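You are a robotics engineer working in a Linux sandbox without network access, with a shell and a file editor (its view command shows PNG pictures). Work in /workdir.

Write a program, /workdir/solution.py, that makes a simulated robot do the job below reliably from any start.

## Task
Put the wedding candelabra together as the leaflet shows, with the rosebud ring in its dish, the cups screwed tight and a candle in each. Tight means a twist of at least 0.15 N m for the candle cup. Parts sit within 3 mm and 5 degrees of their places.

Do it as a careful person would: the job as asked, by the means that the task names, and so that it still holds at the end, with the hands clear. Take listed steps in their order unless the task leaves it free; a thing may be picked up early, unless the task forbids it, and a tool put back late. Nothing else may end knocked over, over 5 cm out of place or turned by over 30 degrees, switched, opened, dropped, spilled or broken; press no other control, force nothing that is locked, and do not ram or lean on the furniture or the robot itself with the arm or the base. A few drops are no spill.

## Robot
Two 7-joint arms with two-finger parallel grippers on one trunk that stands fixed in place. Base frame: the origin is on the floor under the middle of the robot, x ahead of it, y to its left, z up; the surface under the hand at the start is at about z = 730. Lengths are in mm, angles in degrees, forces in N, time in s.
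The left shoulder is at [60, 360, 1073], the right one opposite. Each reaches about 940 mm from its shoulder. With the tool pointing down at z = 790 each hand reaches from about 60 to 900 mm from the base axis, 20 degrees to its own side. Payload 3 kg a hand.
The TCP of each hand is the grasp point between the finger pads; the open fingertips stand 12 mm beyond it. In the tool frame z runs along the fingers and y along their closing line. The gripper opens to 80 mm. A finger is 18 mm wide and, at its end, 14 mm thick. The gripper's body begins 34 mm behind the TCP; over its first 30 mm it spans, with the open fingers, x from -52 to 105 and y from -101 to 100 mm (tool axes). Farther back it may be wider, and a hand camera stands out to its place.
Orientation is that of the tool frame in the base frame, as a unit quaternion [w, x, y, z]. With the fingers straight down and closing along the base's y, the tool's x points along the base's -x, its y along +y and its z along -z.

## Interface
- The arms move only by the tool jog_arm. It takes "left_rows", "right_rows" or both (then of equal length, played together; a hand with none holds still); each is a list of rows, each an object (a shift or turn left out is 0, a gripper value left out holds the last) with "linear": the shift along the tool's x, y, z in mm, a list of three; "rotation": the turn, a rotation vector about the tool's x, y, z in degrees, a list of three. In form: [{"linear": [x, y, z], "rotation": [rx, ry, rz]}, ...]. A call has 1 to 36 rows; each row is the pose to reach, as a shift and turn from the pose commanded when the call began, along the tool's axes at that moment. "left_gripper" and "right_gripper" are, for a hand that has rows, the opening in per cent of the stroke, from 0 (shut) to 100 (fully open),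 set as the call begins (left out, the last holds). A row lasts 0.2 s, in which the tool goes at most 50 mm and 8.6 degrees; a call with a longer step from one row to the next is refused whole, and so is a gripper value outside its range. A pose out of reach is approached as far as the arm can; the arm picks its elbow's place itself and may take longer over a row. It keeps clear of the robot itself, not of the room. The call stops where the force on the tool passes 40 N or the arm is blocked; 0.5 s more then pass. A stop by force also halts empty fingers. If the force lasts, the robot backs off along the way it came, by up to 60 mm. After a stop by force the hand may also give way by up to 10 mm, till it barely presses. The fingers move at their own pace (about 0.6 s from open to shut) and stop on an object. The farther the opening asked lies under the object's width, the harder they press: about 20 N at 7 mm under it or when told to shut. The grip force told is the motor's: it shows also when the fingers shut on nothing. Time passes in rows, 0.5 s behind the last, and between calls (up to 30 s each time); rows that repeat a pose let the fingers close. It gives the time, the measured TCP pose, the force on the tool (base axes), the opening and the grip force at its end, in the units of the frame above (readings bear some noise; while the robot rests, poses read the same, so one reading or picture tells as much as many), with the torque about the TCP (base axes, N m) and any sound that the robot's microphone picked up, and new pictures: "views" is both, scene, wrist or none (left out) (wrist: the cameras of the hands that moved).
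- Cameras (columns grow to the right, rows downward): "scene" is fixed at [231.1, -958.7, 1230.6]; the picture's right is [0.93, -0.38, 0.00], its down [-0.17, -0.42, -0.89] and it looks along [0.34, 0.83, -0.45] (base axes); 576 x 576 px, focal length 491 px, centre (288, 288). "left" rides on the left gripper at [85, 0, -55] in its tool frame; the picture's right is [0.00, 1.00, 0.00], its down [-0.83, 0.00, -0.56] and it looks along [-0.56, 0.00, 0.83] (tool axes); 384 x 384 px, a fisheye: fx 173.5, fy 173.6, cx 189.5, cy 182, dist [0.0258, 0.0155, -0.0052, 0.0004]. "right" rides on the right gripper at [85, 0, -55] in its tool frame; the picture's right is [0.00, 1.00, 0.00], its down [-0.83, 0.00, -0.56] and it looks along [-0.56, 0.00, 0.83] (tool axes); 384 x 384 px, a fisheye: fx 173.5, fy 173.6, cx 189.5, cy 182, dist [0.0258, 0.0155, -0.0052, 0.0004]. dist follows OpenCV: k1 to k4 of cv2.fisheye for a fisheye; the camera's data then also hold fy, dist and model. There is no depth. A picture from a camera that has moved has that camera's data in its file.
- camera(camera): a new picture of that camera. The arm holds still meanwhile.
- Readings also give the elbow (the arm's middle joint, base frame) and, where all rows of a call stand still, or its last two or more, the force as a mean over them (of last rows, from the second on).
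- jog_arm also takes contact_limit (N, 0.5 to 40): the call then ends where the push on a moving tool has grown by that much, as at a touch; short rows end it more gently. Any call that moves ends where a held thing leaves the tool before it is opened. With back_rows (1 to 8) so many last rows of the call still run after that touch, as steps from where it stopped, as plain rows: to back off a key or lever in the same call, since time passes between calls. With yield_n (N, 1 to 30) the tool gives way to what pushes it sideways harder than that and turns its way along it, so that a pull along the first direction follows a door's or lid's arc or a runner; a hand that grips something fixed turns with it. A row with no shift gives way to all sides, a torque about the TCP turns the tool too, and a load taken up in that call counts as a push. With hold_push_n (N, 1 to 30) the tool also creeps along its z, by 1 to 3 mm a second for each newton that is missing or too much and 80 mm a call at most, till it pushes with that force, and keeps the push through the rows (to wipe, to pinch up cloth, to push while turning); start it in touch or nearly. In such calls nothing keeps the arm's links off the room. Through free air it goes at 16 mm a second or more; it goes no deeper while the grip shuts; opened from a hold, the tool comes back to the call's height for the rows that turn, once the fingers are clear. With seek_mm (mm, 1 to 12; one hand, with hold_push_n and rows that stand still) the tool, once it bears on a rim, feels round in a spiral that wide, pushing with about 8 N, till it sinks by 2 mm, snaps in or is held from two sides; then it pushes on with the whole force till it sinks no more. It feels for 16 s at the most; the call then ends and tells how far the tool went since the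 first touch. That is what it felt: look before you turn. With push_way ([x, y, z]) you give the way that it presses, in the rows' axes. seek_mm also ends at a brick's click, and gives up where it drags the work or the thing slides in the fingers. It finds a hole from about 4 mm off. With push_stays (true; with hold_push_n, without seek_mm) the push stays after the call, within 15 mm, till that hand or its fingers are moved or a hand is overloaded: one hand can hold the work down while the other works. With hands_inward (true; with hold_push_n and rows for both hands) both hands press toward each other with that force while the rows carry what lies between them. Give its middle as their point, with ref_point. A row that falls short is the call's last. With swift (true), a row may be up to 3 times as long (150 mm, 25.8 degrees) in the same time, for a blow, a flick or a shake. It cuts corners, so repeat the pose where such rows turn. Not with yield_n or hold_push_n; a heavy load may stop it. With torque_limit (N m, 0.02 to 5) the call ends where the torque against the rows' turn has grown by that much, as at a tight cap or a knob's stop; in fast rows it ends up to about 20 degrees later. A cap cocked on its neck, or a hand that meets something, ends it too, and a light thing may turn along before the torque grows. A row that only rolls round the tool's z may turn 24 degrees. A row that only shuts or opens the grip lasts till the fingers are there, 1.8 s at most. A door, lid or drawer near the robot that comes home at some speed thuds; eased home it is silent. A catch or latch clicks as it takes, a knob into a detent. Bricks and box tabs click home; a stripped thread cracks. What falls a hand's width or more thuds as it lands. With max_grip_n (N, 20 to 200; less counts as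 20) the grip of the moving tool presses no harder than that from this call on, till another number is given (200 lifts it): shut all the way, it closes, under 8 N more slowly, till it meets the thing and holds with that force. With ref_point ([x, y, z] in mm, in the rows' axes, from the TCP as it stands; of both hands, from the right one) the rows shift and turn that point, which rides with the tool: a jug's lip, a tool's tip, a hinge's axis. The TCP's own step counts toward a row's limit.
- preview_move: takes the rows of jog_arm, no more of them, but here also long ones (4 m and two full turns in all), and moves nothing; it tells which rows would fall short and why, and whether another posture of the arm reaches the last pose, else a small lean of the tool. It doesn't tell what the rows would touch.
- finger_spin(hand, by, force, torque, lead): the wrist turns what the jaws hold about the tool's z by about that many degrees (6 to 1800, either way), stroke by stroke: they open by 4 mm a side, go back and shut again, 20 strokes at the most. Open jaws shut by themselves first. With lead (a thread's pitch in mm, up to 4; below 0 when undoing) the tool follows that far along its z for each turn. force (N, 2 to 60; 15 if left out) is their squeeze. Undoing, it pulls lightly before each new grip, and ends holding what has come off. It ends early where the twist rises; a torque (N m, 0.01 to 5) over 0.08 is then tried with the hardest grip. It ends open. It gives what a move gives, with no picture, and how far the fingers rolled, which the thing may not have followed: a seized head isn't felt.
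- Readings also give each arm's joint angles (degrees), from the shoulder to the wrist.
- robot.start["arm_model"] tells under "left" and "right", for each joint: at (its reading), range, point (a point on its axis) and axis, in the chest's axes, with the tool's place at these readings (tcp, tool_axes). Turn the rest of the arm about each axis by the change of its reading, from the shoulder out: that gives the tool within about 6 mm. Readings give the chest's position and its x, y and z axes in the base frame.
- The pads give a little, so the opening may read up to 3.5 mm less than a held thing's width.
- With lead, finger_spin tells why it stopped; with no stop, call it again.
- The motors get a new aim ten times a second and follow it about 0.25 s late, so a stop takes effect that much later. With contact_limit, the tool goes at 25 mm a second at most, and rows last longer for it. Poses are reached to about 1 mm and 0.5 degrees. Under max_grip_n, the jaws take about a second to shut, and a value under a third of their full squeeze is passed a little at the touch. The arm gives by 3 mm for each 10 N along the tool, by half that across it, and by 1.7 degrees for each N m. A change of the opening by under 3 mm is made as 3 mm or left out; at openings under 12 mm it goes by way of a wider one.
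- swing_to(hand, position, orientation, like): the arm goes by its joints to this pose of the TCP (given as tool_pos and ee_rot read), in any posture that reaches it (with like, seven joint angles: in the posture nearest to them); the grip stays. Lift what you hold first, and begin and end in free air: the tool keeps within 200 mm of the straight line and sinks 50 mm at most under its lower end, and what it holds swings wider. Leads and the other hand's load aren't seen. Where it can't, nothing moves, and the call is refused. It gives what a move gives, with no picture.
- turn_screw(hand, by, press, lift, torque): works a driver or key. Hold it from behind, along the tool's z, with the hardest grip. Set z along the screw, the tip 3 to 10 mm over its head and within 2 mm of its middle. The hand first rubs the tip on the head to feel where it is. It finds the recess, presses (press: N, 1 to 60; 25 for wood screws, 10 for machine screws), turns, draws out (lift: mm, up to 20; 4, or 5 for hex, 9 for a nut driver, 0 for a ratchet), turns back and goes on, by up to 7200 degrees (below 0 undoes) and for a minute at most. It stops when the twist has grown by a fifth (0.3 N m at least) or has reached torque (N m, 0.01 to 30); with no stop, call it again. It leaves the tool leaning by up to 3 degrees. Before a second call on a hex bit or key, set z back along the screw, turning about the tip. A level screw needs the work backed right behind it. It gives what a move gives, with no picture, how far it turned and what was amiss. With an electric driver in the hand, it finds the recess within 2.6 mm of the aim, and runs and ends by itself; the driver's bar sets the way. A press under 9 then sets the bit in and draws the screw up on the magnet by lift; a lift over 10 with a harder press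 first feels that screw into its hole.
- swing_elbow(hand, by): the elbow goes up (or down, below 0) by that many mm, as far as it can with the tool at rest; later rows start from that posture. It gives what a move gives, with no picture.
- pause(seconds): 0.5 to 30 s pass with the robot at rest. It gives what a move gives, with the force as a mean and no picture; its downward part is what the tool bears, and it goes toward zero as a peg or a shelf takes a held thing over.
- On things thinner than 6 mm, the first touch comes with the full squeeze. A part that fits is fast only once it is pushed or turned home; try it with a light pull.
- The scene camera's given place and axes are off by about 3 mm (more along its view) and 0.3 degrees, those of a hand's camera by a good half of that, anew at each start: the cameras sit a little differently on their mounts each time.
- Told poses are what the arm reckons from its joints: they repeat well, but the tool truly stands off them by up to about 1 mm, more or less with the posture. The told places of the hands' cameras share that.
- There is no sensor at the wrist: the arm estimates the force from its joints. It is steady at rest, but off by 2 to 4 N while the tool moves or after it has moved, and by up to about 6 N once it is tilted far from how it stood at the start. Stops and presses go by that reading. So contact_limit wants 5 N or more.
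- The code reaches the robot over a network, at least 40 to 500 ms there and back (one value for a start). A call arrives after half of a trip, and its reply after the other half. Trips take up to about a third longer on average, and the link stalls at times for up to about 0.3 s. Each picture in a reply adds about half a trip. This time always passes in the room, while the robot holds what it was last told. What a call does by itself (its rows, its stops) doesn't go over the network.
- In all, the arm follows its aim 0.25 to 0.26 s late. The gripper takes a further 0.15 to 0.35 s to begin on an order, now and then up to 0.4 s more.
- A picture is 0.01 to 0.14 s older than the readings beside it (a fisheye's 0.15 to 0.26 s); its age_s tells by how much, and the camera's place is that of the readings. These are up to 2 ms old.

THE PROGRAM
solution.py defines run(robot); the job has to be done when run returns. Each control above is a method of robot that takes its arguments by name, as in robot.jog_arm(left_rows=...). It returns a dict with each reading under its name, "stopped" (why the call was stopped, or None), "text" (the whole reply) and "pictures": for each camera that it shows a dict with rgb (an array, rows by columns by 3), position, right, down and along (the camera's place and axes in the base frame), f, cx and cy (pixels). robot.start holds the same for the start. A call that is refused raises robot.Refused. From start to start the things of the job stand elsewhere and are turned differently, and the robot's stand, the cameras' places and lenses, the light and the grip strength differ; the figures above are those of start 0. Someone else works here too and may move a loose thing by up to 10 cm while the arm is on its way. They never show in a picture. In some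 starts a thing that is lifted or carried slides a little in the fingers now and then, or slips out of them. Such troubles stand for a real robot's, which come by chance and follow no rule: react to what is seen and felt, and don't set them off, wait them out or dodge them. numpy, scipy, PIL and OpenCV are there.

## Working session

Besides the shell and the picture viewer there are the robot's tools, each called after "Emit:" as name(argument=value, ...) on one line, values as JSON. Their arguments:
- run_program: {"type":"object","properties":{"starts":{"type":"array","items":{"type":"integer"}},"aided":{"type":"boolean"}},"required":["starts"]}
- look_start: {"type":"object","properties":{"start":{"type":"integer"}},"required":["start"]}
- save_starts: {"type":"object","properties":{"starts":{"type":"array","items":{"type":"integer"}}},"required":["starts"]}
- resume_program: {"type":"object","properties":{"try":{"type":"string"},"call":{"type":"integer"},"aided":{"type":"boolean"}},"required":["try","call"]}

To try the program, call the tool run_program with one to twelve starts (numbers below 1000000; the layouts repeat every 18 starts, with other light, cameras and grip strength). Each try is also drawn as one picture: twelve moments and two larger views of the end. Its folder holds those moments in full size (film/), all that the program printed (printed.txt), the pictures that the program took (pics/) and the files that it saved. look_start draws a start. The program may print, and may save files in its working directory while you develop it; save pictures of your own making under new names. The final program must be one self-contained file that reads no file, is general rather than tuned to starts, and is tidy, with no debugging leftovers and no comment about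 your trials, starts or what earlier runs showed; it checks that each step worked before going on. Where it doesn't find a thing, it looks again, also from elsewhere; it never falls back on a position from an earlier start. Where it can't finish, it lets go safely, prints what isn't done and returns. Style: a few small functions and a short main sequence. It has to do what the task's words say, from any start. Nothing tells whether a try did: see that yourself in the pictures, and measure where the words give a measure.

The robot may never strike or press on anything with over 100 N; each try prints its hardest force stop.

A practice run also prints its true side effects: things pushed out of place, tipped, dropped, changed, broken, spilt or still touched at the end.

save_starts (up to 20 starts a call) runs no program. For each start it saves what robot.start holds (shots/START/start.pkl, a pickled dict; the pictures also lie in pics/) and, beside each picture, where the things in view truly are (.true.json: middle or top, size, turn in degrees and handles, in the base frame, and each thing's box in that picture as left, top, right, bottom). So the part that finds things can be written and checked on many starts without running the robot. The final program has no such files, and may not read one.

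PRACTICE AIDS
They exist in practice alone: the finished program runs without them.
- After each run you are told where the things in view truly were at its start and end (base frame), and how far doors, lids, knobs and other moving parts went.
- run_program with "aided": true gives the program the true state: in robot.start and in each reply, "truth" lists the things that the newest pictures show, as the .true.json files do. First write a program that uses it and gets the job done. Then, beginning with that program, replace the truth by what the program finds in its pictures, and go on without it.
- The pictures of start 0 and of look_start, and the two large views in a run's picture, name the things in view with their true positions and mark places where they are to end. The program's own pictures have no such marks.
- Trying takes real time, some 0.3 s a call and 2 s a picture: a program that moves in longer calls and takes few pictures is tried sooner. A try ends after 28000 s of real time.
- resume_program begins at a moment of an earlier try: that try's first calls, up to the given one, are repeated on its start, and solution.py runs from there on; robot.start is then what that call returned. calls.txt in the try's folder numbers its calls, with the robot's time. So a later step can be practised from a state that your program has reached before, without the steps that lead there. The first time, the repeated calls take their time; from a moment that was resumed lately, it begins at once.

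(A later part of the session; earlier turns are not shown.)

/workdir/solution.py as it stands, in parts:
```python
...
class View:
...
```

View /workdir/tmp/a.png

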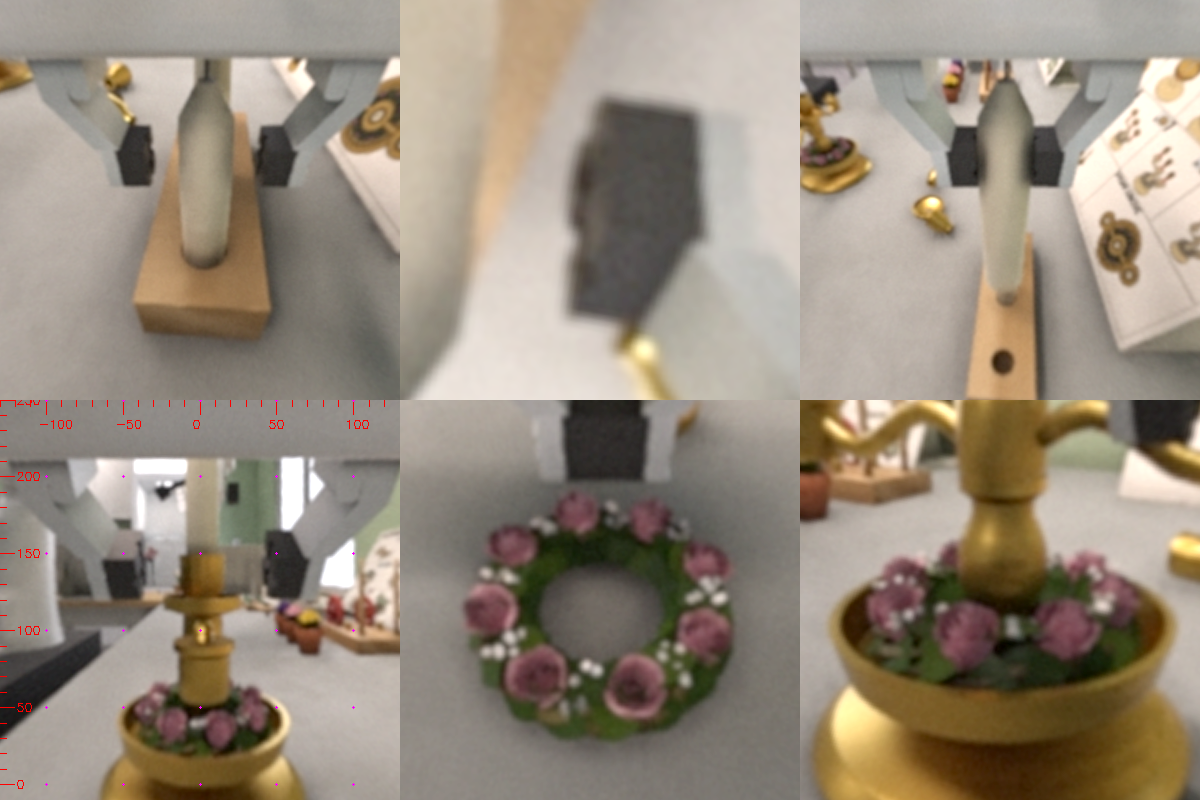

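```bash
cd /workdir && mkdir -p src && cat > src/a_core.py <<'E'
"""Puts the wedding candelabra together, as its leaflet shows.

The hand cameras find the parts by their outlines and map what stands around them. Each part is
taken with a grip that suits both the place where it lies and its seat, is set on by touch, and is
looked at before the next one. Lengths are in mm, angles in degrees, poses are 4 x 4 matrices.
"""
import itertools
from dataclasses import dataclass

import cv2
import numpy as np
from numpy.linalg import inv, norm
from scipy import ndimage
from scipy.spatial.transform import Rotation

TABLE = 730.0
X, Y, Z = np.eye(3)


class GiveUp(Exception):
    """The job can't be taken any further."""


# ---------------------------------------------------------------- geometry

def unit(v):
    return v / (norm(v, axis=-1, keepdims=True) + 1e-12)


def shift(*offset):
    pose = np.eye(4)
    pose[:3, 3] = np.hstack(offset)
    return pose


def turn(rotation_vector):
    pose = np.eye(4)
    pose[:3, :3] = Rotation.from_rotvec(rotation_vector, degrees=True).as_matrix()
    return pose


def rotation_of(pose):
    return Rotation.from_matrix(pose[:3, :3]).as_rotvec(degrees=True)


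def down(yaw=0.0, pitch=0.0):
    """The fingers point down; a pitch above 0 lifts the camera's side of the hand."""
    return turn(yaw * Z) @ turn((180 + pitch) * Y)


def carried(pose, points):
    return points @ pose[:3, :3].T + pose[:3, 3]


def bearing(v):
    return np.degrees(np.arctan2(v[1], v[0]))


def angle(a, b):
    return np.degrees(np.arccos(np.clip(unit(a) @ unit(b), -1, 1)))


def wrapped(degrees, period=360):
    return (degrees + period / 2) % period - period / 2


def apart(a, b):
    """The level distance between two poses."""
    return norm(a[:2, 3] - b[:2, 3])

E
cat > src/d_arm.py <<'E'

# ---------------------------------------------------------------- the arms

class Arm:
    """One arm: its last readings, its kinematics and its moves."""

    def __init__(self, robot, side):
        self.robot, self.side, self.sign = robot, side, 1 if side == "left" else -1
        model, chest = robot.start["arm_model"][side], np.array(robot.start["chest position"])
        self.zero, self.limits = np.array(model["at"]), np.array(model["range"])
        self.pivots, self.axes = model["point"] + chest, unit(np.array(model["axis"]))
        self.tool = shift(model["tcp"] + chest)
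        self.tool[:3, :3] = Rotation.from_matrix(np.transpose(model["tool_axes"])).as_matrix()
        self.home = shift(330, self.sign * 480, 1040) @ down()
        self.lens_error = np.zeros(3)
        self.note(robot.start)

    def note(self, reply):
        self.pose = shift(reply[f"{self.side}_tool_pos"])
        self.pose[:3, :3] = Rotation.from_quat(np.roll(reply[f"{self.side}_ee_rot"], -1)).as_matrix()
        self.joints = np.array(reply[f"{self.side}_joint angles"])
        self.width = reply[f"{self.side}_grip_width"]
        self.stopped = reply.get("stopped")
        return reply

    def forward(self, joints):
        """The tool's pose, and each joint's place and axis."""
        spins = Rotation.from_rotvec(self.axes * (joints - self.zero)[:, None], degrees=True).as_matrix()
        link, pivots, axes = np.eye(4), [], []
        for spin, pivot, axis in zip(spins, self.pivots, self.axes):
            pivots.append(carried(link, pivot))
            axes.append(link[:3, :3] @ axis)
            link[:3, :3] = link[:3, :3] @ spin
            link[:3, 3] = pivots[-1] - link[:3, :3] @ pivot
        return link @ self.tool, np.array(pivots), np.array(axes)

    def wound(self, pose, wrist):
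        """The tool's yaw, counted the way that gives about this angle of the last joint."""
        _, _, z, w = Rotation.from_matrix((pose @ down())[:3, :3]).as_quat()
        near = bearing(pose[:3, 3] - self.pivots[0]) + self.sign * wrist
        return near + wrapped(2 * np.degrees(np.arctan2(z, w)) - near)

    def posture(self, pose):
        """Joint angles that reach the pose well within their limits, or None."""
        if norm(carried(pose, -207 * Z) - self.pivots[0]) > 800:
            return None
        azimuth = bearing(pose[:3, 3] - self.pivots[0])
        joints = np.array([-self.sign * azimuth, 30, 0, 110, 0, 40,
                           self.sign * (self.wound(pose, -45) - azimuth)])
        middle, half = self.limits.mean(1), np.ptp(self.limits, axis=1) / 2
        for step in range(26):
            tool, pivots, axes = self.forward(joints)
            error = np.r_[(pose - tool)[:3, 3] / 200, np.radians(rotation_of(pose @ inv(tool)))]
            slope = np.r_[np.cross(axes, tool[:3, 3] - pivots).T / 200, axes.T]
            ease = -0.1 * ((joints - middle) / half) ** 5 * (step < 20)
            change = ease + slope.T @ np.linalg.solve(slope @ slope.T + 1e-3 * np.eye(6), error - slope @ ease)
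            joints = joints + np.degrees(change) * min(1, 0.4 / np.abs(change).max())
        spare = np.minimum(joints - self.limits[:, 0], self.limits[:, 1] - joints)
        return joints if norm(error) < 0.004 and np.all(spare > [20, 5, 30, 9, 30, 15, 18]) else None

    def path(self, start, goal, wrists=None, step=40.0):
        """Poses along the straight line; with the last joint's angles, the hand turns the way that joint can."""
        yaw0 = self.wound(start, wrists[0] if wrists else 0)
        yaw1 = self.wound(goal, wrists[1]) if wrists else yaw0 + wrapped(self.wound(goal, 0) - yaw0)
        tilt0, tilt1 = rotation_of(inv(down(yaw0)) @ start), rotation_of(inv(down(yaw1)) @ goal)
        way = (goal - start)[:3, 3]
        count = int(max(norm(way) / step, np.hypot(yaw1 - yaw0, norm(tilt1 - tilt0)) / 7.5)) + 1
        return [shift(start[:3, 3] + t * way) @ down(yaw0 + t * (yaw1 - yaw0)) @ turn(tilt0 + t * (tilt1 - tilt0))
                for t in np.arange(1, count + 1) / count]

    def jog(self, poses, opening=None, **options):
        steps = [inv(self.pose) @ pose for pose in poses]
        options[f"{self.side}_rows"] = [{"linear": s[:3, 3].tolist(), "rotation": rotation_of(s).tolist()}
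                                        for s in steps]
        if opening is not None:
            options[f"{self.side}_gripper"] = min(100.0, opening / 0.8)
        self.note(self.robot.jog_arm(**options))

    def move(self, goal, wrist=None, step=40.0, **options):
        """Goes straight to the goal and tells whether it got there."""
        for _ in range(4):
            path = self.path(self.pose, goal, wrist is not None and (self.joints[6], wrist), step)
            self.jog(path[:36], **options)
            if self.stopped or len(path) <= 36:
                break
        return not self.stopped and self.is_at(goal, 8)

    def is_at(self, goal, tolerance):
        error = inv(self.pose) @ goal
        return norm(error[:3, 3]) < tolerance and norm(rotation_of(error)) < tolerance

    def swing(self, goal):
        """Goes to a goal in free air by the joints, ending in the easiest posture."""
        joints = self.posture(goal)
        try:
            self.note(self.robot.swing_to(
                hand=self.side, position=goal[:3, 3].tolist(), like=list(self.joints if joints is None else joints),
                orientation=np.roll(Rotation.from_matrix(goal[:3, :3]).as_quat(), 1).tolist()))
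        except self.robot.Refused:
            return False
        return self.is_at(goal, 8)

    def grip(self, opening):
        self.jog([self.pose], opening)
        return self.width

    def look(self):
        return View(self.robot.camera(camera=self.side)["pictures"][self.side], self.lens_error)

E
cat > dev/s1.py <<'E'
import pickle
def run(robot):
    arms = [Arm(robot, s) for s in ('left', 'right')]; out = []
    def snap(a, tag):
        r = robot.camera(camera=a.side); out.append(dict(tag=tag, side=a.side, pose=a.pose, width=a.width, pic=r['pictures'][a.side], truth=r.get('truth')))
    for a in arms:
        a.move(a.home)
    for a in arms:
        ys = (90, 320) if a.sign > 0 else (-100, -320, -520)
        stops = [(400, y, 0, 20) for y in ys[::-1]] + [(600, y, 0, 10) for y in ys] + [(790, y, 180, 20) for y in ys[::-1]]
        for i, (x, y, yaw, pitch) in enumerate(stops):
            R = down(yaw, pitch); T = shift(np.array([x, y, 1050.]) - carried(R, np.array([85., 0, -55]))) @ R
            q = a.posture(T)
            if q is None: print('no', a.side, x, y); continue
            ok = a.move(T, q[6])
            if not ok or np.abs(q - a.joints).max() > 40: print(a.side, x, y, ok, a.stopped, np.round(q), np.round(a.joints))
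            snap(a, 'survey')
            if i == 0:
                a.grip(30); snap(a, 'cal'); a.grip(80)
        print(a.swing(a.home))
    pickle.dump(out, open('shots.pkl', 'wb'))
E
cat src/a_core.py src/d_arm.py dev/s1.py > solution.py
cat > tmp/t.py <<'E'
import sys,pickle,time; sys.path.insert(0,'.')
from solution import *
class R: start=pickle.load(open('shots/0/start.pkl','rb'))
for side in ('left','right'):
    a=Arm(R,side); ys = (90, 320) if a.sign > 0 else (-100, -320, -520)
    for x,y,yaw,pitch in [(400, y, 0, 20) for y in ys[::-1]] + [(600, y, 0, 10) for y in ys] + [(790, y, 180, 20) for y in ys[::-1]]:
        Q = down(yaw, pitch); T = shift(np.array([x, y, 1050.]) - carried(Q, np.array([85., 0, -55]))) @ Q
        t=time.time(); q=a.posture(T); print(side,x,y,T[:3,3].round(),None if q is None else q.round(),round(time.time()-t,3))
E
python3 tmp/t.py
```

```text
left 400 320 [461. 320. 969.] [  4.  -5.   1. 138.   2.  67.   4.] 0.004
left 400 90 [461.  90. 969.] [ 26.   6.   5. 125.  10.  67.  25.] 0.004
left 600 90 [674.  90. 981.] [22. 32.  1. 85.  3. 73. 22.] 0.004
left 600 320 [674. 320. 981.] [  3.  22.   0. 100.   1.  68.   3.] 0.004
left 790 320 [729. 320. 969.] [  -1.   20.    5.  115.   -6.   26. -172.] 0.004
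left 790 90 [729.  90. 969.] [  26.   28.   -3.  100.  -11.   33. -149.] 0.004
right 400 -520 [ 461. -520.  969.] [-17.  -1.  -3. 134.  -7.  67. -15.] 0.004
right 400 -320 [ 461. -320.  969.] [  4.  -5.   1. 138.   2.  67.   4.] 0.004
right 400 -100 [ 461. -100.  969.] [ 25.   5.   5. 126.  10.  67.  24.] 0.004
right 600 -100 [ 674. -100.  981.] [21. 31.  1. 86.  3. 72. 21.] 0.004
right 600 -320 [ 674. -320.  981.] [  3.  22.   0. 100.   1.  68.   3.] 0.004
right 600 -520 [ 674. -520.  981.] [-13.  25.  -1.  95.  -2.  69. -13.] 0.004
right 790 -520 [ 729. -520.  969.] None 0.004
right 790 -320 [ 729. -320.  969.] [  -1.   20.    5.  115.   -6.   26. -172.] 0.004
right 790 -100 [ 729. -100.  969.] [  25.   27.   -3.  102.  -11.   33. -149.] 0.004
```

```bash
cd /workdir && sed -i 's/(790, y, 180, 20)/(790, y, -160 * a.sign, 20)/' dev/s1.py && cat src/a_core.py src/d_arm.py dev/s1.py > solution.py
```

```text
(no output)
```

Emit:
run_program(starts=[1,2,3,4,5,6,7,8,9], aided=true)

```text
start 1: the program ran to its end; ended at 77 s after 40 calls; force stops 0; side effects: none; picture: runs/017_start1/film.png
truly, at the start (base frame, mm): candelabra foot middle [526.0, 37.0, 789.0], turned -145.0 degrees; flower dish middle [658.0, 230.0, 738.0], turned -4.0 degrees; rosebud ring middle [725.0, 85.0, 742.0], turned -158.0 degrees; column sleeve middle [783.0, 228.0, 757.0], turned 46.0 degrees; candelabra arm bar middle [570.0, -445.0, 745.0], turned -7.0 degrees; drip pan middle [578.0, -115.0, 736.0], turned 157.0 degrees; taper candle middle [762.0, -127.0, 793.0], turned -83.0 degrees; drip pan middle [410.0, -203.0, 736.0], turned 81.0 degrees; taper candle middle [770.0, -191.0, 793.0], turned -83.0 degrees; drip pan middle [410.0, -339.0, 736.0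], turned -101.0 degrees; taper candle middle [779.0, -256.0, 793.0], turned -83.0 degrees; candle cup middle [600.0, -216.0, 744.0], turned -31.0 degrees; candle cup middle [887.0, -353.0, 744.0], turned 84.0 degrees; candle cup middle [625.0, -357.0, 744.0], turned -122.0 degrees; canopy pole middle [655.0, 390.0, 813.0], turned -90.0 degrees; candle rack middle [770.0, -191.0, 747.0], turned -83.0 degrees
truly, at the end (base frame, mm): candelabra foot middle [526.0, 37.0, 789.0], turned -145.0 degrees; flower dish middle [658.0, 230.0, 738.0], turned -4.0 degrees; rosebud ring middle [725.0, 85.0, 742.0], turned -158.0 degrees; column sleeve middle [783.0, 228.0, 757.0], turned 46.0 degrees; candelabra arm bar middle [570.0, -445.0, 745.0], turned -7.0 degrees; drip pan middle [578.0, -115.0, 736.0], turned 157.0 degrees; taper candle middle [762.0, -127.0, 793.0], turned -83.0 degrees; drip pan middle [410.0, -203.0, 736.0], turned 81.0 degrees; taper candle middle [770.0, -191.0, 793.0], turned -83.0 degrees; drip pan middle [410.0, -339.0, 736.0], turned -101.0 degrees; taper candle middle [779.0, -256.0, 793.0], turned -83.0 degrees; candle cup middle [600.0, -216.0, 744.0], turned -31.0 degrees; candle cup middle [887.0, -353.0, 744.0], turned 84.0 degrees; candle cup middle [625.0, -357.0, 744.0], turned -122.0 degrees; pink potted plant middle [560.0, 452.0, 766.0], turned -90.0 degrees; purple potted plant middle [560.0, 530.0, 766.0], turned -90.0 degrees
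True
True

start 2: the program ran to its end; ended at 66 s after 40 calls; force stops 0; side effects: none; picture: runs/017_start2/film.png
truly, at the start (base frame, mm): candelabra foot middle [473.0, 75.0, 789.0], turned 180.0 degrees; flower dish middle [643.0, 143.0, 738.0], turned 71.0 degrees; rosebud ring middle [402.0, -60.0, 742.0], turned -166.0 degrees; column sleeve middle [758.0, -14.0, 757.0], turned -21.0 degrees; candelabra arm bar middle [535.0, -460.0, 745.0], turned 126.0 degrees; drip pan middle [561.0, -216.0, 736.0], turned -74.0 degrees; taper candle middle [693.0, -156.0, 793.0], turned -100.0 degrees; drip pan middle [696.0, -531.0, 736.0], turned -96.0 degrees; taper candle middle [682.0, -220.0, 793.0], turned -100.0 degrees; drip pan middle [837.0, -418.0, 736.0], turned 43.0 degrees; taper candle middle [671.0, -284.0, 793.0], turned -100.0 degrees; candle cup middle [610.0, -25.0, 744.0], turned 91.0 degrees; candle cup middle [468.0, -181.0, 744.0], turned -57.0 degrees; candle cup middle [671.0, -418.0, 744.0], turned -56.0 degrees; canopy pole middle [655.0, 290.0, 813.0], turned -90.0 degrees; yellow potted plant middle [560.0, 274.0, 766.0], turned -90.0 degrees
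truly, at the end (base frame, mm): candelabra foot middle [473.0, 75.0, 789.0], turned 180.0 degrees; flower dish middle [643.0, 143.0, 738.0], turned 71.0 degrees; rosebud ring middle [402.0, -60.0, 742.0], turned -166.0 degrees; column sleeve middle [758.0, -14.0, 757.0], turned -21.0 degrees; candelabra arm bar middle [535.0, -460.0, 745.0], turned 126.0 degrees; drip pan middle [561.0, -216.0, 736.0], turned -74.0 degrees; taper candle middle [693.0, -156.0, 793.0], turned -100.0 degrees; drip pan middle [696.0, -531.0, 736.0], turned -96.0 degrees; taper candle middle [682.0, -220.0, 793.0], turned -100.0 degrees; drip pan middle [837.0, -418.0, 736.0], turned 43.0 degrees; taper candle middle [671.0, -284.0, 793.0], turned -100.0 degrees; candle cup middle [610.0, -25.0, 744.0], turned 91.0 degrees; candle cup middle [468.0, -181.0, 744.0], turned -57.0 degrees; candle cup middle [671.0, -418.0, 744.0], turned -56.0 degrees; purple potted plant middle [560.0, 430.0, 766.0], turned -90.0 degrees; pink potted plant middle [560.0, 352.0, 766.0], turned -90.0 degrees
True
True

start 3: the program ran to its end; ended at 66 s after 40 calls; force stops 0; side effects: none; picture: runs/017_start3/film.png
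truly, at the start (base frame, mm): candelabra foot middle [706.0, 124.0, 789.0], turned 145.0 degrees; flower dish middle [519.0, 354.0, 738.0], turned -174.0 degrees; rosebud ring middle [732.0, 319.0, 742.0], turned 118.0 degrees; column sleeve middle [473.0, 212.0, 757.0], turned 149.0 degrees; candelabra arm bar middle [598.0, -370.0, 745.0], turned -58.0 degrees; drip pan middle [641.0, -57.0, 736.0], turned -121.0 degrees; taper candle middle [764.0, -98.0, 793.0], turned -94.0 degrees; drip pan middle [385.0, -71.0, 736.0], turned 9.0 degrees; taper candle middle [760.0, -163.0, 793.0], turned -94.0 degrees; drip pan middle [852.0, -231.0, 736.0], turned 136.0 degrees; taper candle middle [756.0, -228.0, 793.0], turned -94.0 degrees; candle cup middle [528.0, 11.0, 744.0], turned 178.0 degrees; candle cup middle [487.0, 122.0, 744.0], turned 75.0 degrees; candle cup middle [632.0, -197.0, 744.0], turned 77.0 degrees; canopy pole middle [655.0, 490.0, 813.0], turned -90.0 degrees; canopy pole middle [715.0, 490.0, 813.0], turned -90.0 degrees
truly, at the end (base frame, mm): candelabra foot middle [706.0, 124.0, 789.0], turned 145.0 degrees; flower dish middle [519.0, 354.0, 738.0], turned -174.0 degrees; rosebud ring middle [732.0, 319.0, 742.0], turned 118.0 degrees; column sleeve middle [473.0, 212.0, 757.0], turned 149.0 degrees; candelabra arm bar middle [598.0, -370.0, 745.0], turned -58.0 degrees; drip pan middle [641.0, -57.0, 736.0], turned -121.0 degrees; taper candle middle [764.0, -98.0, 793.0], turned -94.0 degrees; drip pan middle [385.0, -71.0, 736.0], turned 9.0 degrees; taper candle middle [760.0, -163.0, 793.0], turned -94.0 degrees; drip pan middle [852.0, -231.0, 736.0], turned 136.0 degrees; taper candle middle [756.0, -228.0, 793.0], turned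 -94.0 degrees; candle cup middle [528.0, 11.0, 744.0], turned 178.0 degrees; candle cup middle [487.0, 122.0, 744.0], turned 75.0 degrees; candle cup middle [632.0, -197.0, 744.0], turned 77.0 degrees; tealight holder middle [420.0, -600.0, 741.0], turned -90.0 degrees; yellow potted plant middle [560.0, 474.0, 766.0], turned -90.0 degrees
True
True

start 4: the program ran to its end; ended at 64 s after 40 calls; force stops 0; side effects: none; picture: runs/017_start4/film.png
truly, at the start (base frame, mm): candelabra foot middle [564.0, 10.0, 789.0], turned -87.0 degrees; flower dish middle [571.0, 163.0, 738.0], turned -109.0 degrees; rosebud ring middle [717.0, 142.0, 742.0], turned 34.0 degrees; column sleeve middle [594.0, 289.0, 757.0], turned 173.0 degrees; candelabra arm bar middle [633.0, -441.0, 745.0], turned 116.0 degrees; drip pan middle [877.0, -290.0, 736.0], turned -5.0 degrees; taper candle middle [667.0, -125.0, 793.0], turned -74.0 degrees; drip pan middle [439.0, -250.0, 736.0], turned 163.0 degrees; taper candle middle [685.0, -188.0, 793.0], turned -74.0 degrees; drip pan middle [576.0, -263.0, 736.0], turned 172.0 degrees; taper candle middle [703.0, -250.0, 793.0], turned -74.0 degrees; candle cup middle [744.0, 33.0, 744.0], turned -23.0 degrees; candle cup middle [452.0, 85.0, 744.0], turned 130.0 degrees; candle cup middle [480.0, -114.0, 744.0], turned -169.0 degrees; canopy pole middle [655.0, 390.0, 813.0], turned -90.0 degrees; yellow potted plant middle [560.0, 374.0, 766.0], turned -90.0 degrees
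truly, at the end (base frame, mm): candelabra foot middle [564.0, 10.0, 789.0], turned -87.0 degrees; flower dish middle [571.0, 163.0, 738.0], turned -109.0 degrees; rosebud ring middle [717.0, 142.0, 742.0], turned 34.0 degrees; column sleeve middle [594.0, 289.0, 757.0], turned 173.0 degrees; candelabra arm bar middle [633.0, -441.0, 745.0], turned 116.0 degrees; drip pan middle [877.0, -290.0, 736.0], turned -5.0 degrees; taper candle middle [667.0, -125.0, 793.0], turned -74.0 degrees; drip pan middle [439.0, -250.0, 736.0], turned 163.0 degrees; taper candle middle [685.0, -188.0, 793.0], turned -74.0 degrees; drip pan middle [576.0, -263.0, 736.0], turned 172.0 degrees; taper candle middle [703.0, -250.0, 793.0], turned -74.0 degrees; candle cup middle [744.0, 33.0, 744.0], turned -23.0 degrees; candle cup middle [452.0, 85.0, 744.0], turned 130.0 degrees; candle cup middle [480.0, -114.0, 744.0], turned -169.0 degrees; pink potted plant middle [560.0, 452.0, 766.0], turned -90.0 degrees; purple potted plant middle [560.0, 530.0, 766.0], turned -90.0 degrees
True
True

start 5: the program ran to its end; ended at 53 s after 40 calls; force stops 0; side effects: none; picture: runs/017_start5/film.png
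truly, at the start (base frame, mm): candelabra foot middle [592.0, 33.0, 789.0], turned -94.0 degrees; flower dish middle [609.0, 223.0, 738.0], turned -114.0 degrees; rosebud ring middle [744.0, 306.0, 742.0], turned 90.0 degrees; column sleeve middle [477.0, 284.0, 757.0], turned -5.0 degrees; candelabra arm bar middle [514.0, -293.0, 745.0], turned 178.0 degrees; drip pan middle [601.0, -145.0, 736.0], turned 62.0 degrees; taper candle middle [826.0, -89.0, 793.0], turned -93.0 degrees; drip pan middle [753.0, 115.0, 736.0], turned 48.0 degrees; taper candle middle [822.0, -154.0, 793.0], turned -93.0 degrees; drip pan middle [719.0, -154.0, 736.0], turned -173.0 degrees; taper candle middle [819.0, -219.0, 793.0], turned -93.0 degrees; candle cup middle [708.0, 18.0, 744.0], turned -87.0 degrees; candle cup middle [714.0, -86.0, 744.0], turned 161.0 degrees; candle cup middle [484.0, -22.0, 744.0], turned 21.0 degrees; canopy pole middle [705.0, 440.0, 813.0], turned -90.0 degrees; yellow potted plant middle [610.0, 424.0, 766.0], turned -90.0 degrees
truly, at the end (base frame, mm): candelabra foot middle [592.0, 33.0, 789.0], turned -94.0 degrees; flower dish middle [609.0, 223.0, 738.0], turned -114.0 degrees; rosebud ring middle [744.0, 306.0, 742.0], turned 90.0 degrees; column sleeve middle [477.0, 284.0, 757.0], turned -5.0 degrees; candelabra arm bar middle [514.0, -293.0, 745.0], turned 178.0 degrees; drip pan middle [601.0, -145.0, 736.0], turned 62.0 degrees; taper candle middle [826.0, -89.0, 793.0], turned -93.0 degrees; drip pan middle [753.0, 115.0, 736.0], turned 48.0 degrees; taper candle middle [822.0, -154.0, 793.0], turned -93.0 degrees; drip pan middle [719.0, -154.0, 736.0], turned -173.0 degrees; taper candle middle [819.0, -219.0, 793.0],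 turned -93.0 degrees; candle cup middle [708.0, 18.0, 744.0], turned -87.0 degrees; candle cup middle [714.0, -86.0, 744.0], turned 161.0 degrees; candle cup middle [484.0, -22.0, 744.0], turned 21.0 degrees; tealight holder middle [470.0, -650.0, 741.0], turned -90.0 degrees; pink potted plant middle [610.0, 502.0, 766.0], turned -90.0 degrees
True
True

start 6: the program ran to its end; ended at 54 s after 40 calls; force stops 0; side effects: none; picture: runs/017_start6/film.png
truly, at the start (base frame, mm): candelabra foot middle [697.0, -76.0, 789.0], turned -177.0 degrees; flower dish middle [633.0, 140.0, 738.0], turned 53.0 degrees; rosebud ring middle [559.0, -13.0, 742.0], turned -103.0 degrees; column sleeve middle [791.0, 82.0, 757.0], turned -160.0 degrees; candelabra arm bar middle [628.0, -487.0, 745.0], turned -87.0 degrees; drip pan middle [560.0, -187.0, 736.0], turned -51.0 degrees; taper candle middle [809.0, -206.0, 793.0], turned -92.0 degrees; drip pan middle [422.0, -386.0, 736.0], turned 148.0 degrees; taper candle middle [807.0, -271.0, 793.0], turned -92.0 degrees; drip pan middle [777.0, -465.0, 736.0], turned 53.0 degrees; taper candle middle [805.0, -336.0, 793.0], turned -92.0 degrees; candle cup middle [616.0, -288.0, 744.0], turned -66.0 degrees; candle cup middle [676.0, -279.0, 744.0], turned -53.0 degrees; candle cup middle [717.0, -222.0, 744.0], turned -171.0 degrees; yellow potted plant middle [610.0, 324.0, 766.0], turned -90.0 degrees; canopy pole middle [705.0, 340.0, 813.0], turned -90.0 degrees
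truly, at the end (base frame, mm): candelabra foot middle [697.0, -76.0, 789.0], turned -177.0 degrees; flower dish middle [633.0, 140.0, 738.0], turned 53.0 degrees; rosebud ring middle [559.0, -13.0, 742.0], turned -103.0 degrees; column sleeve middle [791.0, 82.0, 757.0], turned -160.0 degrees; candelabra arm bar middle [628.0, -487.0, 745.0], turned -87.0 degrees; drip pan middle [560.0, -187.0, 736.0], turned -51.0 degrees; taper candle middle [809.0, -206.0, 793.0], turned -92.0 degrees; drip pan middle [422.0, -386.0, 736.0], turned 148.0 degrees; taper candle middle [807.0, -271.0, 793.0], turned -92.0 degrees; drip pan middle [777.0, -465.0, 736.0], turned 53.0 degrees; taper candle middle [805.0, -336.0, 793.0], turned -92.0 degrees; candle cup middle [616.0, -288.0, 744.0], turned -66.0 degrees; candle cup middle [676.0, -279.0, 744.0], turned -53.0 degrees; candle cup middle [717.0, -222.0, 744.0], turned -171.0 degrees; purple potted plant middle [610.0, 480.0, 766.0], turned -90.0 degrees; pink potted plant middle [610.0, 402.0, 766.0], turned -90.0 degrees
True
True

start 7: the program ran to its end; ended at 57 s after 40 calls; force stops 0; side effects: none; picture: runs/017_start7/film.png
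truly, at the start (base frame, mm): candelabra foot middle [492.0, -20.0, 789.0], turned 169.0 degrees; flower dish middle [544.0, 290.0, 738.0], turned 45.0 degrees; rosebud ring middle [709.0, 237.0, 742.0], turned -141.0 degrees; column sleeve middle [691.0, 88.0, 757.0], turned 57.0 degrees; candelabra arm bar middle [577.0, -369.0, 745.0], turned -14.0 degrees; drip pan middle [691.0, -37.0, 736.0], turned -180.0 degrees; taper candle middle [768.0, -117.0, 793.0], turned -97.0 degrees; drip pan middle [405.0, -188.0, 736.0], turned 26.0 degrees; taper candle middle [760.0, -182.0, 793.0], turned -97.0 degrees; drip pan middle [545.0, -169.0, 736.0], turned -66.0 degrees; taper candle middle [753.0, -246.0, 793.0], turned -97.0 degrees; candle cup middle [746.0, -315.0, 744.0], turned -111.0 degrees; candle cup middle [571.0, -279.0, 744.0], turned -129.0 degrees; candle cup middle [661.0, -135.0, 744.0], turned 50.0 degrees; leaflet middle [924.0, 35.0, 863.0], turned -90.0 degrees; canopy pole middle [655.0, 440.0, 813.0], turned -90.0 degrees
truly, at the end (base frame, mm): candelabra foot middle [492.0, -20.0, 789.0], turned 169.0 degrees; flower dish middle [544.0, 290.0, 738.0], turned 45.0 degrees; rosebud ring middle [709.0, 237.0, 742.0], turned -141.0 degrees; column sleeve middle [691.0, 88.0, 757.0], turned 57.0 degrees; candelabra arm bar middle [577.0, -369.0, 745.0], turned -14.0 degrees; drip pan middle [691.0, -37.0, 736.0], turned -180.0 degrees; taper candle middle [768.0, -117.0, 793.0], turned -97.0 degrees; drip pan middle [405.0, -188.0, 736.0], turned 26.0 degrees; taper candle middle [760.0, -182.0, 793.0], turned -97.0 degrees; drip pan middle [545.0, -169.0, 736.0], turned -66.0 degrees; taper candle middle [753.0, -246.0, 793.0], turned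 -97.0 degrees; candle cup middle [746.0, -315.0, 744.0], turned -111.0 degrees; candle cup middle [571.0, -279.0, 744.0], turned -129.0 degrees; candle cup middle [661.0, -135.0, 744.0], turned 50.0 degrees; tealight holder middle [420.0, -650.0, 741.0], turned -90.0 degrees; pink potted plant middle [560.0, 502.0, 766.0], turned -90.0 degrees
True
True

start 8: the program ran to its end; ended at 59 s after 40 calls; force stops 0; side effects: none; picture: runs/017_start8/film.png
truly, at the start (base frame, mm): candelabra foot middle [751.0, -32.0, 789.0], turned -171.0 degrees; flower dish middle [656.0, 124.0, 738.0], turned 95.0 degrees; rosebud ring middle [775.0, 250.0, 742.0], turned 2.0 degrees; column sleeve middle [551.0, 270.0, 757.0], turned 99.0 degrees; candelabra arm bar middle [751.0, -460.0, 745.0], turned -59.0 degrees; drip pan middle [539.0, -35.0, 736.0], turned -154.0 degrees; taper candle middle [755.0, -159.0, 793.0], turned -86.0 degrees; drip pan middle [599.0, -263.0, 736.0], turned -162.0 degrees; taper candle middle [759.0, -224.0, 793.0], turned -86.0 degrees; drip pan middle [448.0, -251.0, 736.0], turned -160.0 degrees; taper candle middle [763.0, -289.0, 793.0], turned -86.0 degrees; candle cup middle [675.0, -152.0, 744.0], turned -116.0 degrees; candle cup middle [556.0, -193.0, 744.0], turned 70.0 degrees; candle cup middle [561.0, -405.0, 744.0], turned -103.0 degrees; canopy pole middle [705.0, 390.0, 813.0], turned -90.0 degrees; yellow potted plant middle [610.0, 374.0, 766.0], turned -90.0 degrees
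truly, at the end (base frame, mm): candelabra foot middle [751.0, -32.0, 789.0], turned -171.0 degrees; flower dish middle [656.0, 124.0, 738.0], turned 95.0 degrees; rosebud ring middle [775.0, 250.0, 742.0], turned 2.0 degrees; column sleeve middle [551.0, 270.0, 757.0], turned 99.0 degrees; candelabra arm bar middle [751.0, -460.0, 745.0], turned -59.0 degrees; drip pan middle [539.0, -35.0, 736.0], turned -154.0 degrees; taper candle middle [755.0, -159.0, 793.0], turned -86.0 degrees; drip pan middle [599.0, -263.0, 736.0], turned -162.0 degrees; taper candle middle [759.0, -224.0, 793.0], turned -86.0 degrees; drip pan middle [448.0, -251.0, 736.0], turned -160.0 degrees; taper candle middle [763.0, -289.0, 793.0], turned -86.0 degrees; candle cup middle [675.0, -152.0, 744.0], turned -116.0 degrees; candle cup middle [556.0, -193.0, 744.0], turned 70.0 degrees; candle cup middle [561.0, -405.0, 744.0], turned -103.0 degrees; pink potted plant middle [610.0, 452.0, 766.0], turned -90.0 degrees; purple potted plant middle [610.0, 530.0, 766.0], turned -90.0 degrees
True
True

start 9: the program ran to its end; ended at 60 s after 40 calls; force stops 0; side effects: none; picture: runs/017_start9/film.png
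truly, at the start (base frame, mm): candelabra foot middle [613.0, 84.0, 789.0], turned 15.0 degrees; flower dish middle [616.0, 260.0, 738.0], turned -61.0 degrees; rosebud ring middle [757.0, 248.0, 742.0], turned -102.0 degrees; column sleeve middle [449.0, 163.0, 757.0], turned -47.0 degrees; candelabra arm bar middle [642.0, -398.0, 745.0], turned -92.0 degrees; drip pan middle [642.0, -249.0, 736.0], turned -38.0 degrees; taper candle middle [745.0, -65.0, 793.0], turned -90.0 degrees; drip pan middle [444.0, 51.0, 736.0], turned -36.0 degrees; taper candle middle [745.0, -130.0, 793.0], turned -90.0 degrees; drip pan middle [505.0, -44.0, 736.0], turned 79.0 degrees; taper candle middle [745.0, -195.0, 793.0], turned -90.0 degrees; candle cup middle [740.0, -267.0, 744.0], turned 20.0 degrees; candle cup middle [828.0, -179.0, 744.0], turned -52.0 degrees; candle cup middle [592.0, -76.0, 744.0], turned -31.0 degrees; tealight holder middle [420.0, -600.0, 741.0], turned -90.0 degrees; walnut block middle [535.0, -642.0, 745.0], turned -90.0 degrees
truly, at the end (base frame, mm): candelabra foot middle [613.0, 84.0, 789.0], turned 15.0 degrees; flower dish middle [616.0, 260.0, 738.0], turned -61.0 degrees; rosebud ring middle [757.0, 248.0, 742.0], turned -102.0 degrees; column sleeve middle [449.0, 163.0, 757.0], turned -47.0 degrees; candelabra arm bar middle [642.0, -398.0, 745.0], turned -92.0 degrees; drip pan middle [642.0, -249.0, 736.0], turned -38.0 degrees; taper candle middle [745.0, -65.0, 793.0], turned -90.0 degrees; drip pan middle [444.0, 51.0, 736.0], turned -36.0 degrees; taper candle middle [745.0, -130.0, 793.0], turned -90.0 degrees; drip pan middle [505.0, -44.0, 736.0], turned 79.0 degrees; taper candle middle [745.0, -195.0, 793.0],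 turned -90.0 degrees; candle cup middle [740.0, -267.0, 744.0], turned 20.0 degrees; candle cup middle [828.0, -179.0, 744.0], turned -52.0 degrees; candle cup middle [592.0, -76.0, 744.0], turned -31.0 degrees; tealight holder middle [420.0, -600.0, 741.0], turned -90.0 degrees; yellow potted plant middle [560.0, 474.0, 766.0], turned -90.0 degrees
True
right 790 -520 True None [ -14.   22.    2.  110.   -8.   28. -165.] [ -55.   32.   47.  108.  -44.   36. -143.]
right 790 -320 True None [  11.   21.   -6.  111.  -13.   30. -143.] [ -37.   30.   47.  108.  -49.   41. -121.]
right 790 -100 True None [  32.   31.   -8.   94.  -15.   41. -125.] [ -11.   40.   45.   92.  -53.   54. -105.]
True
```

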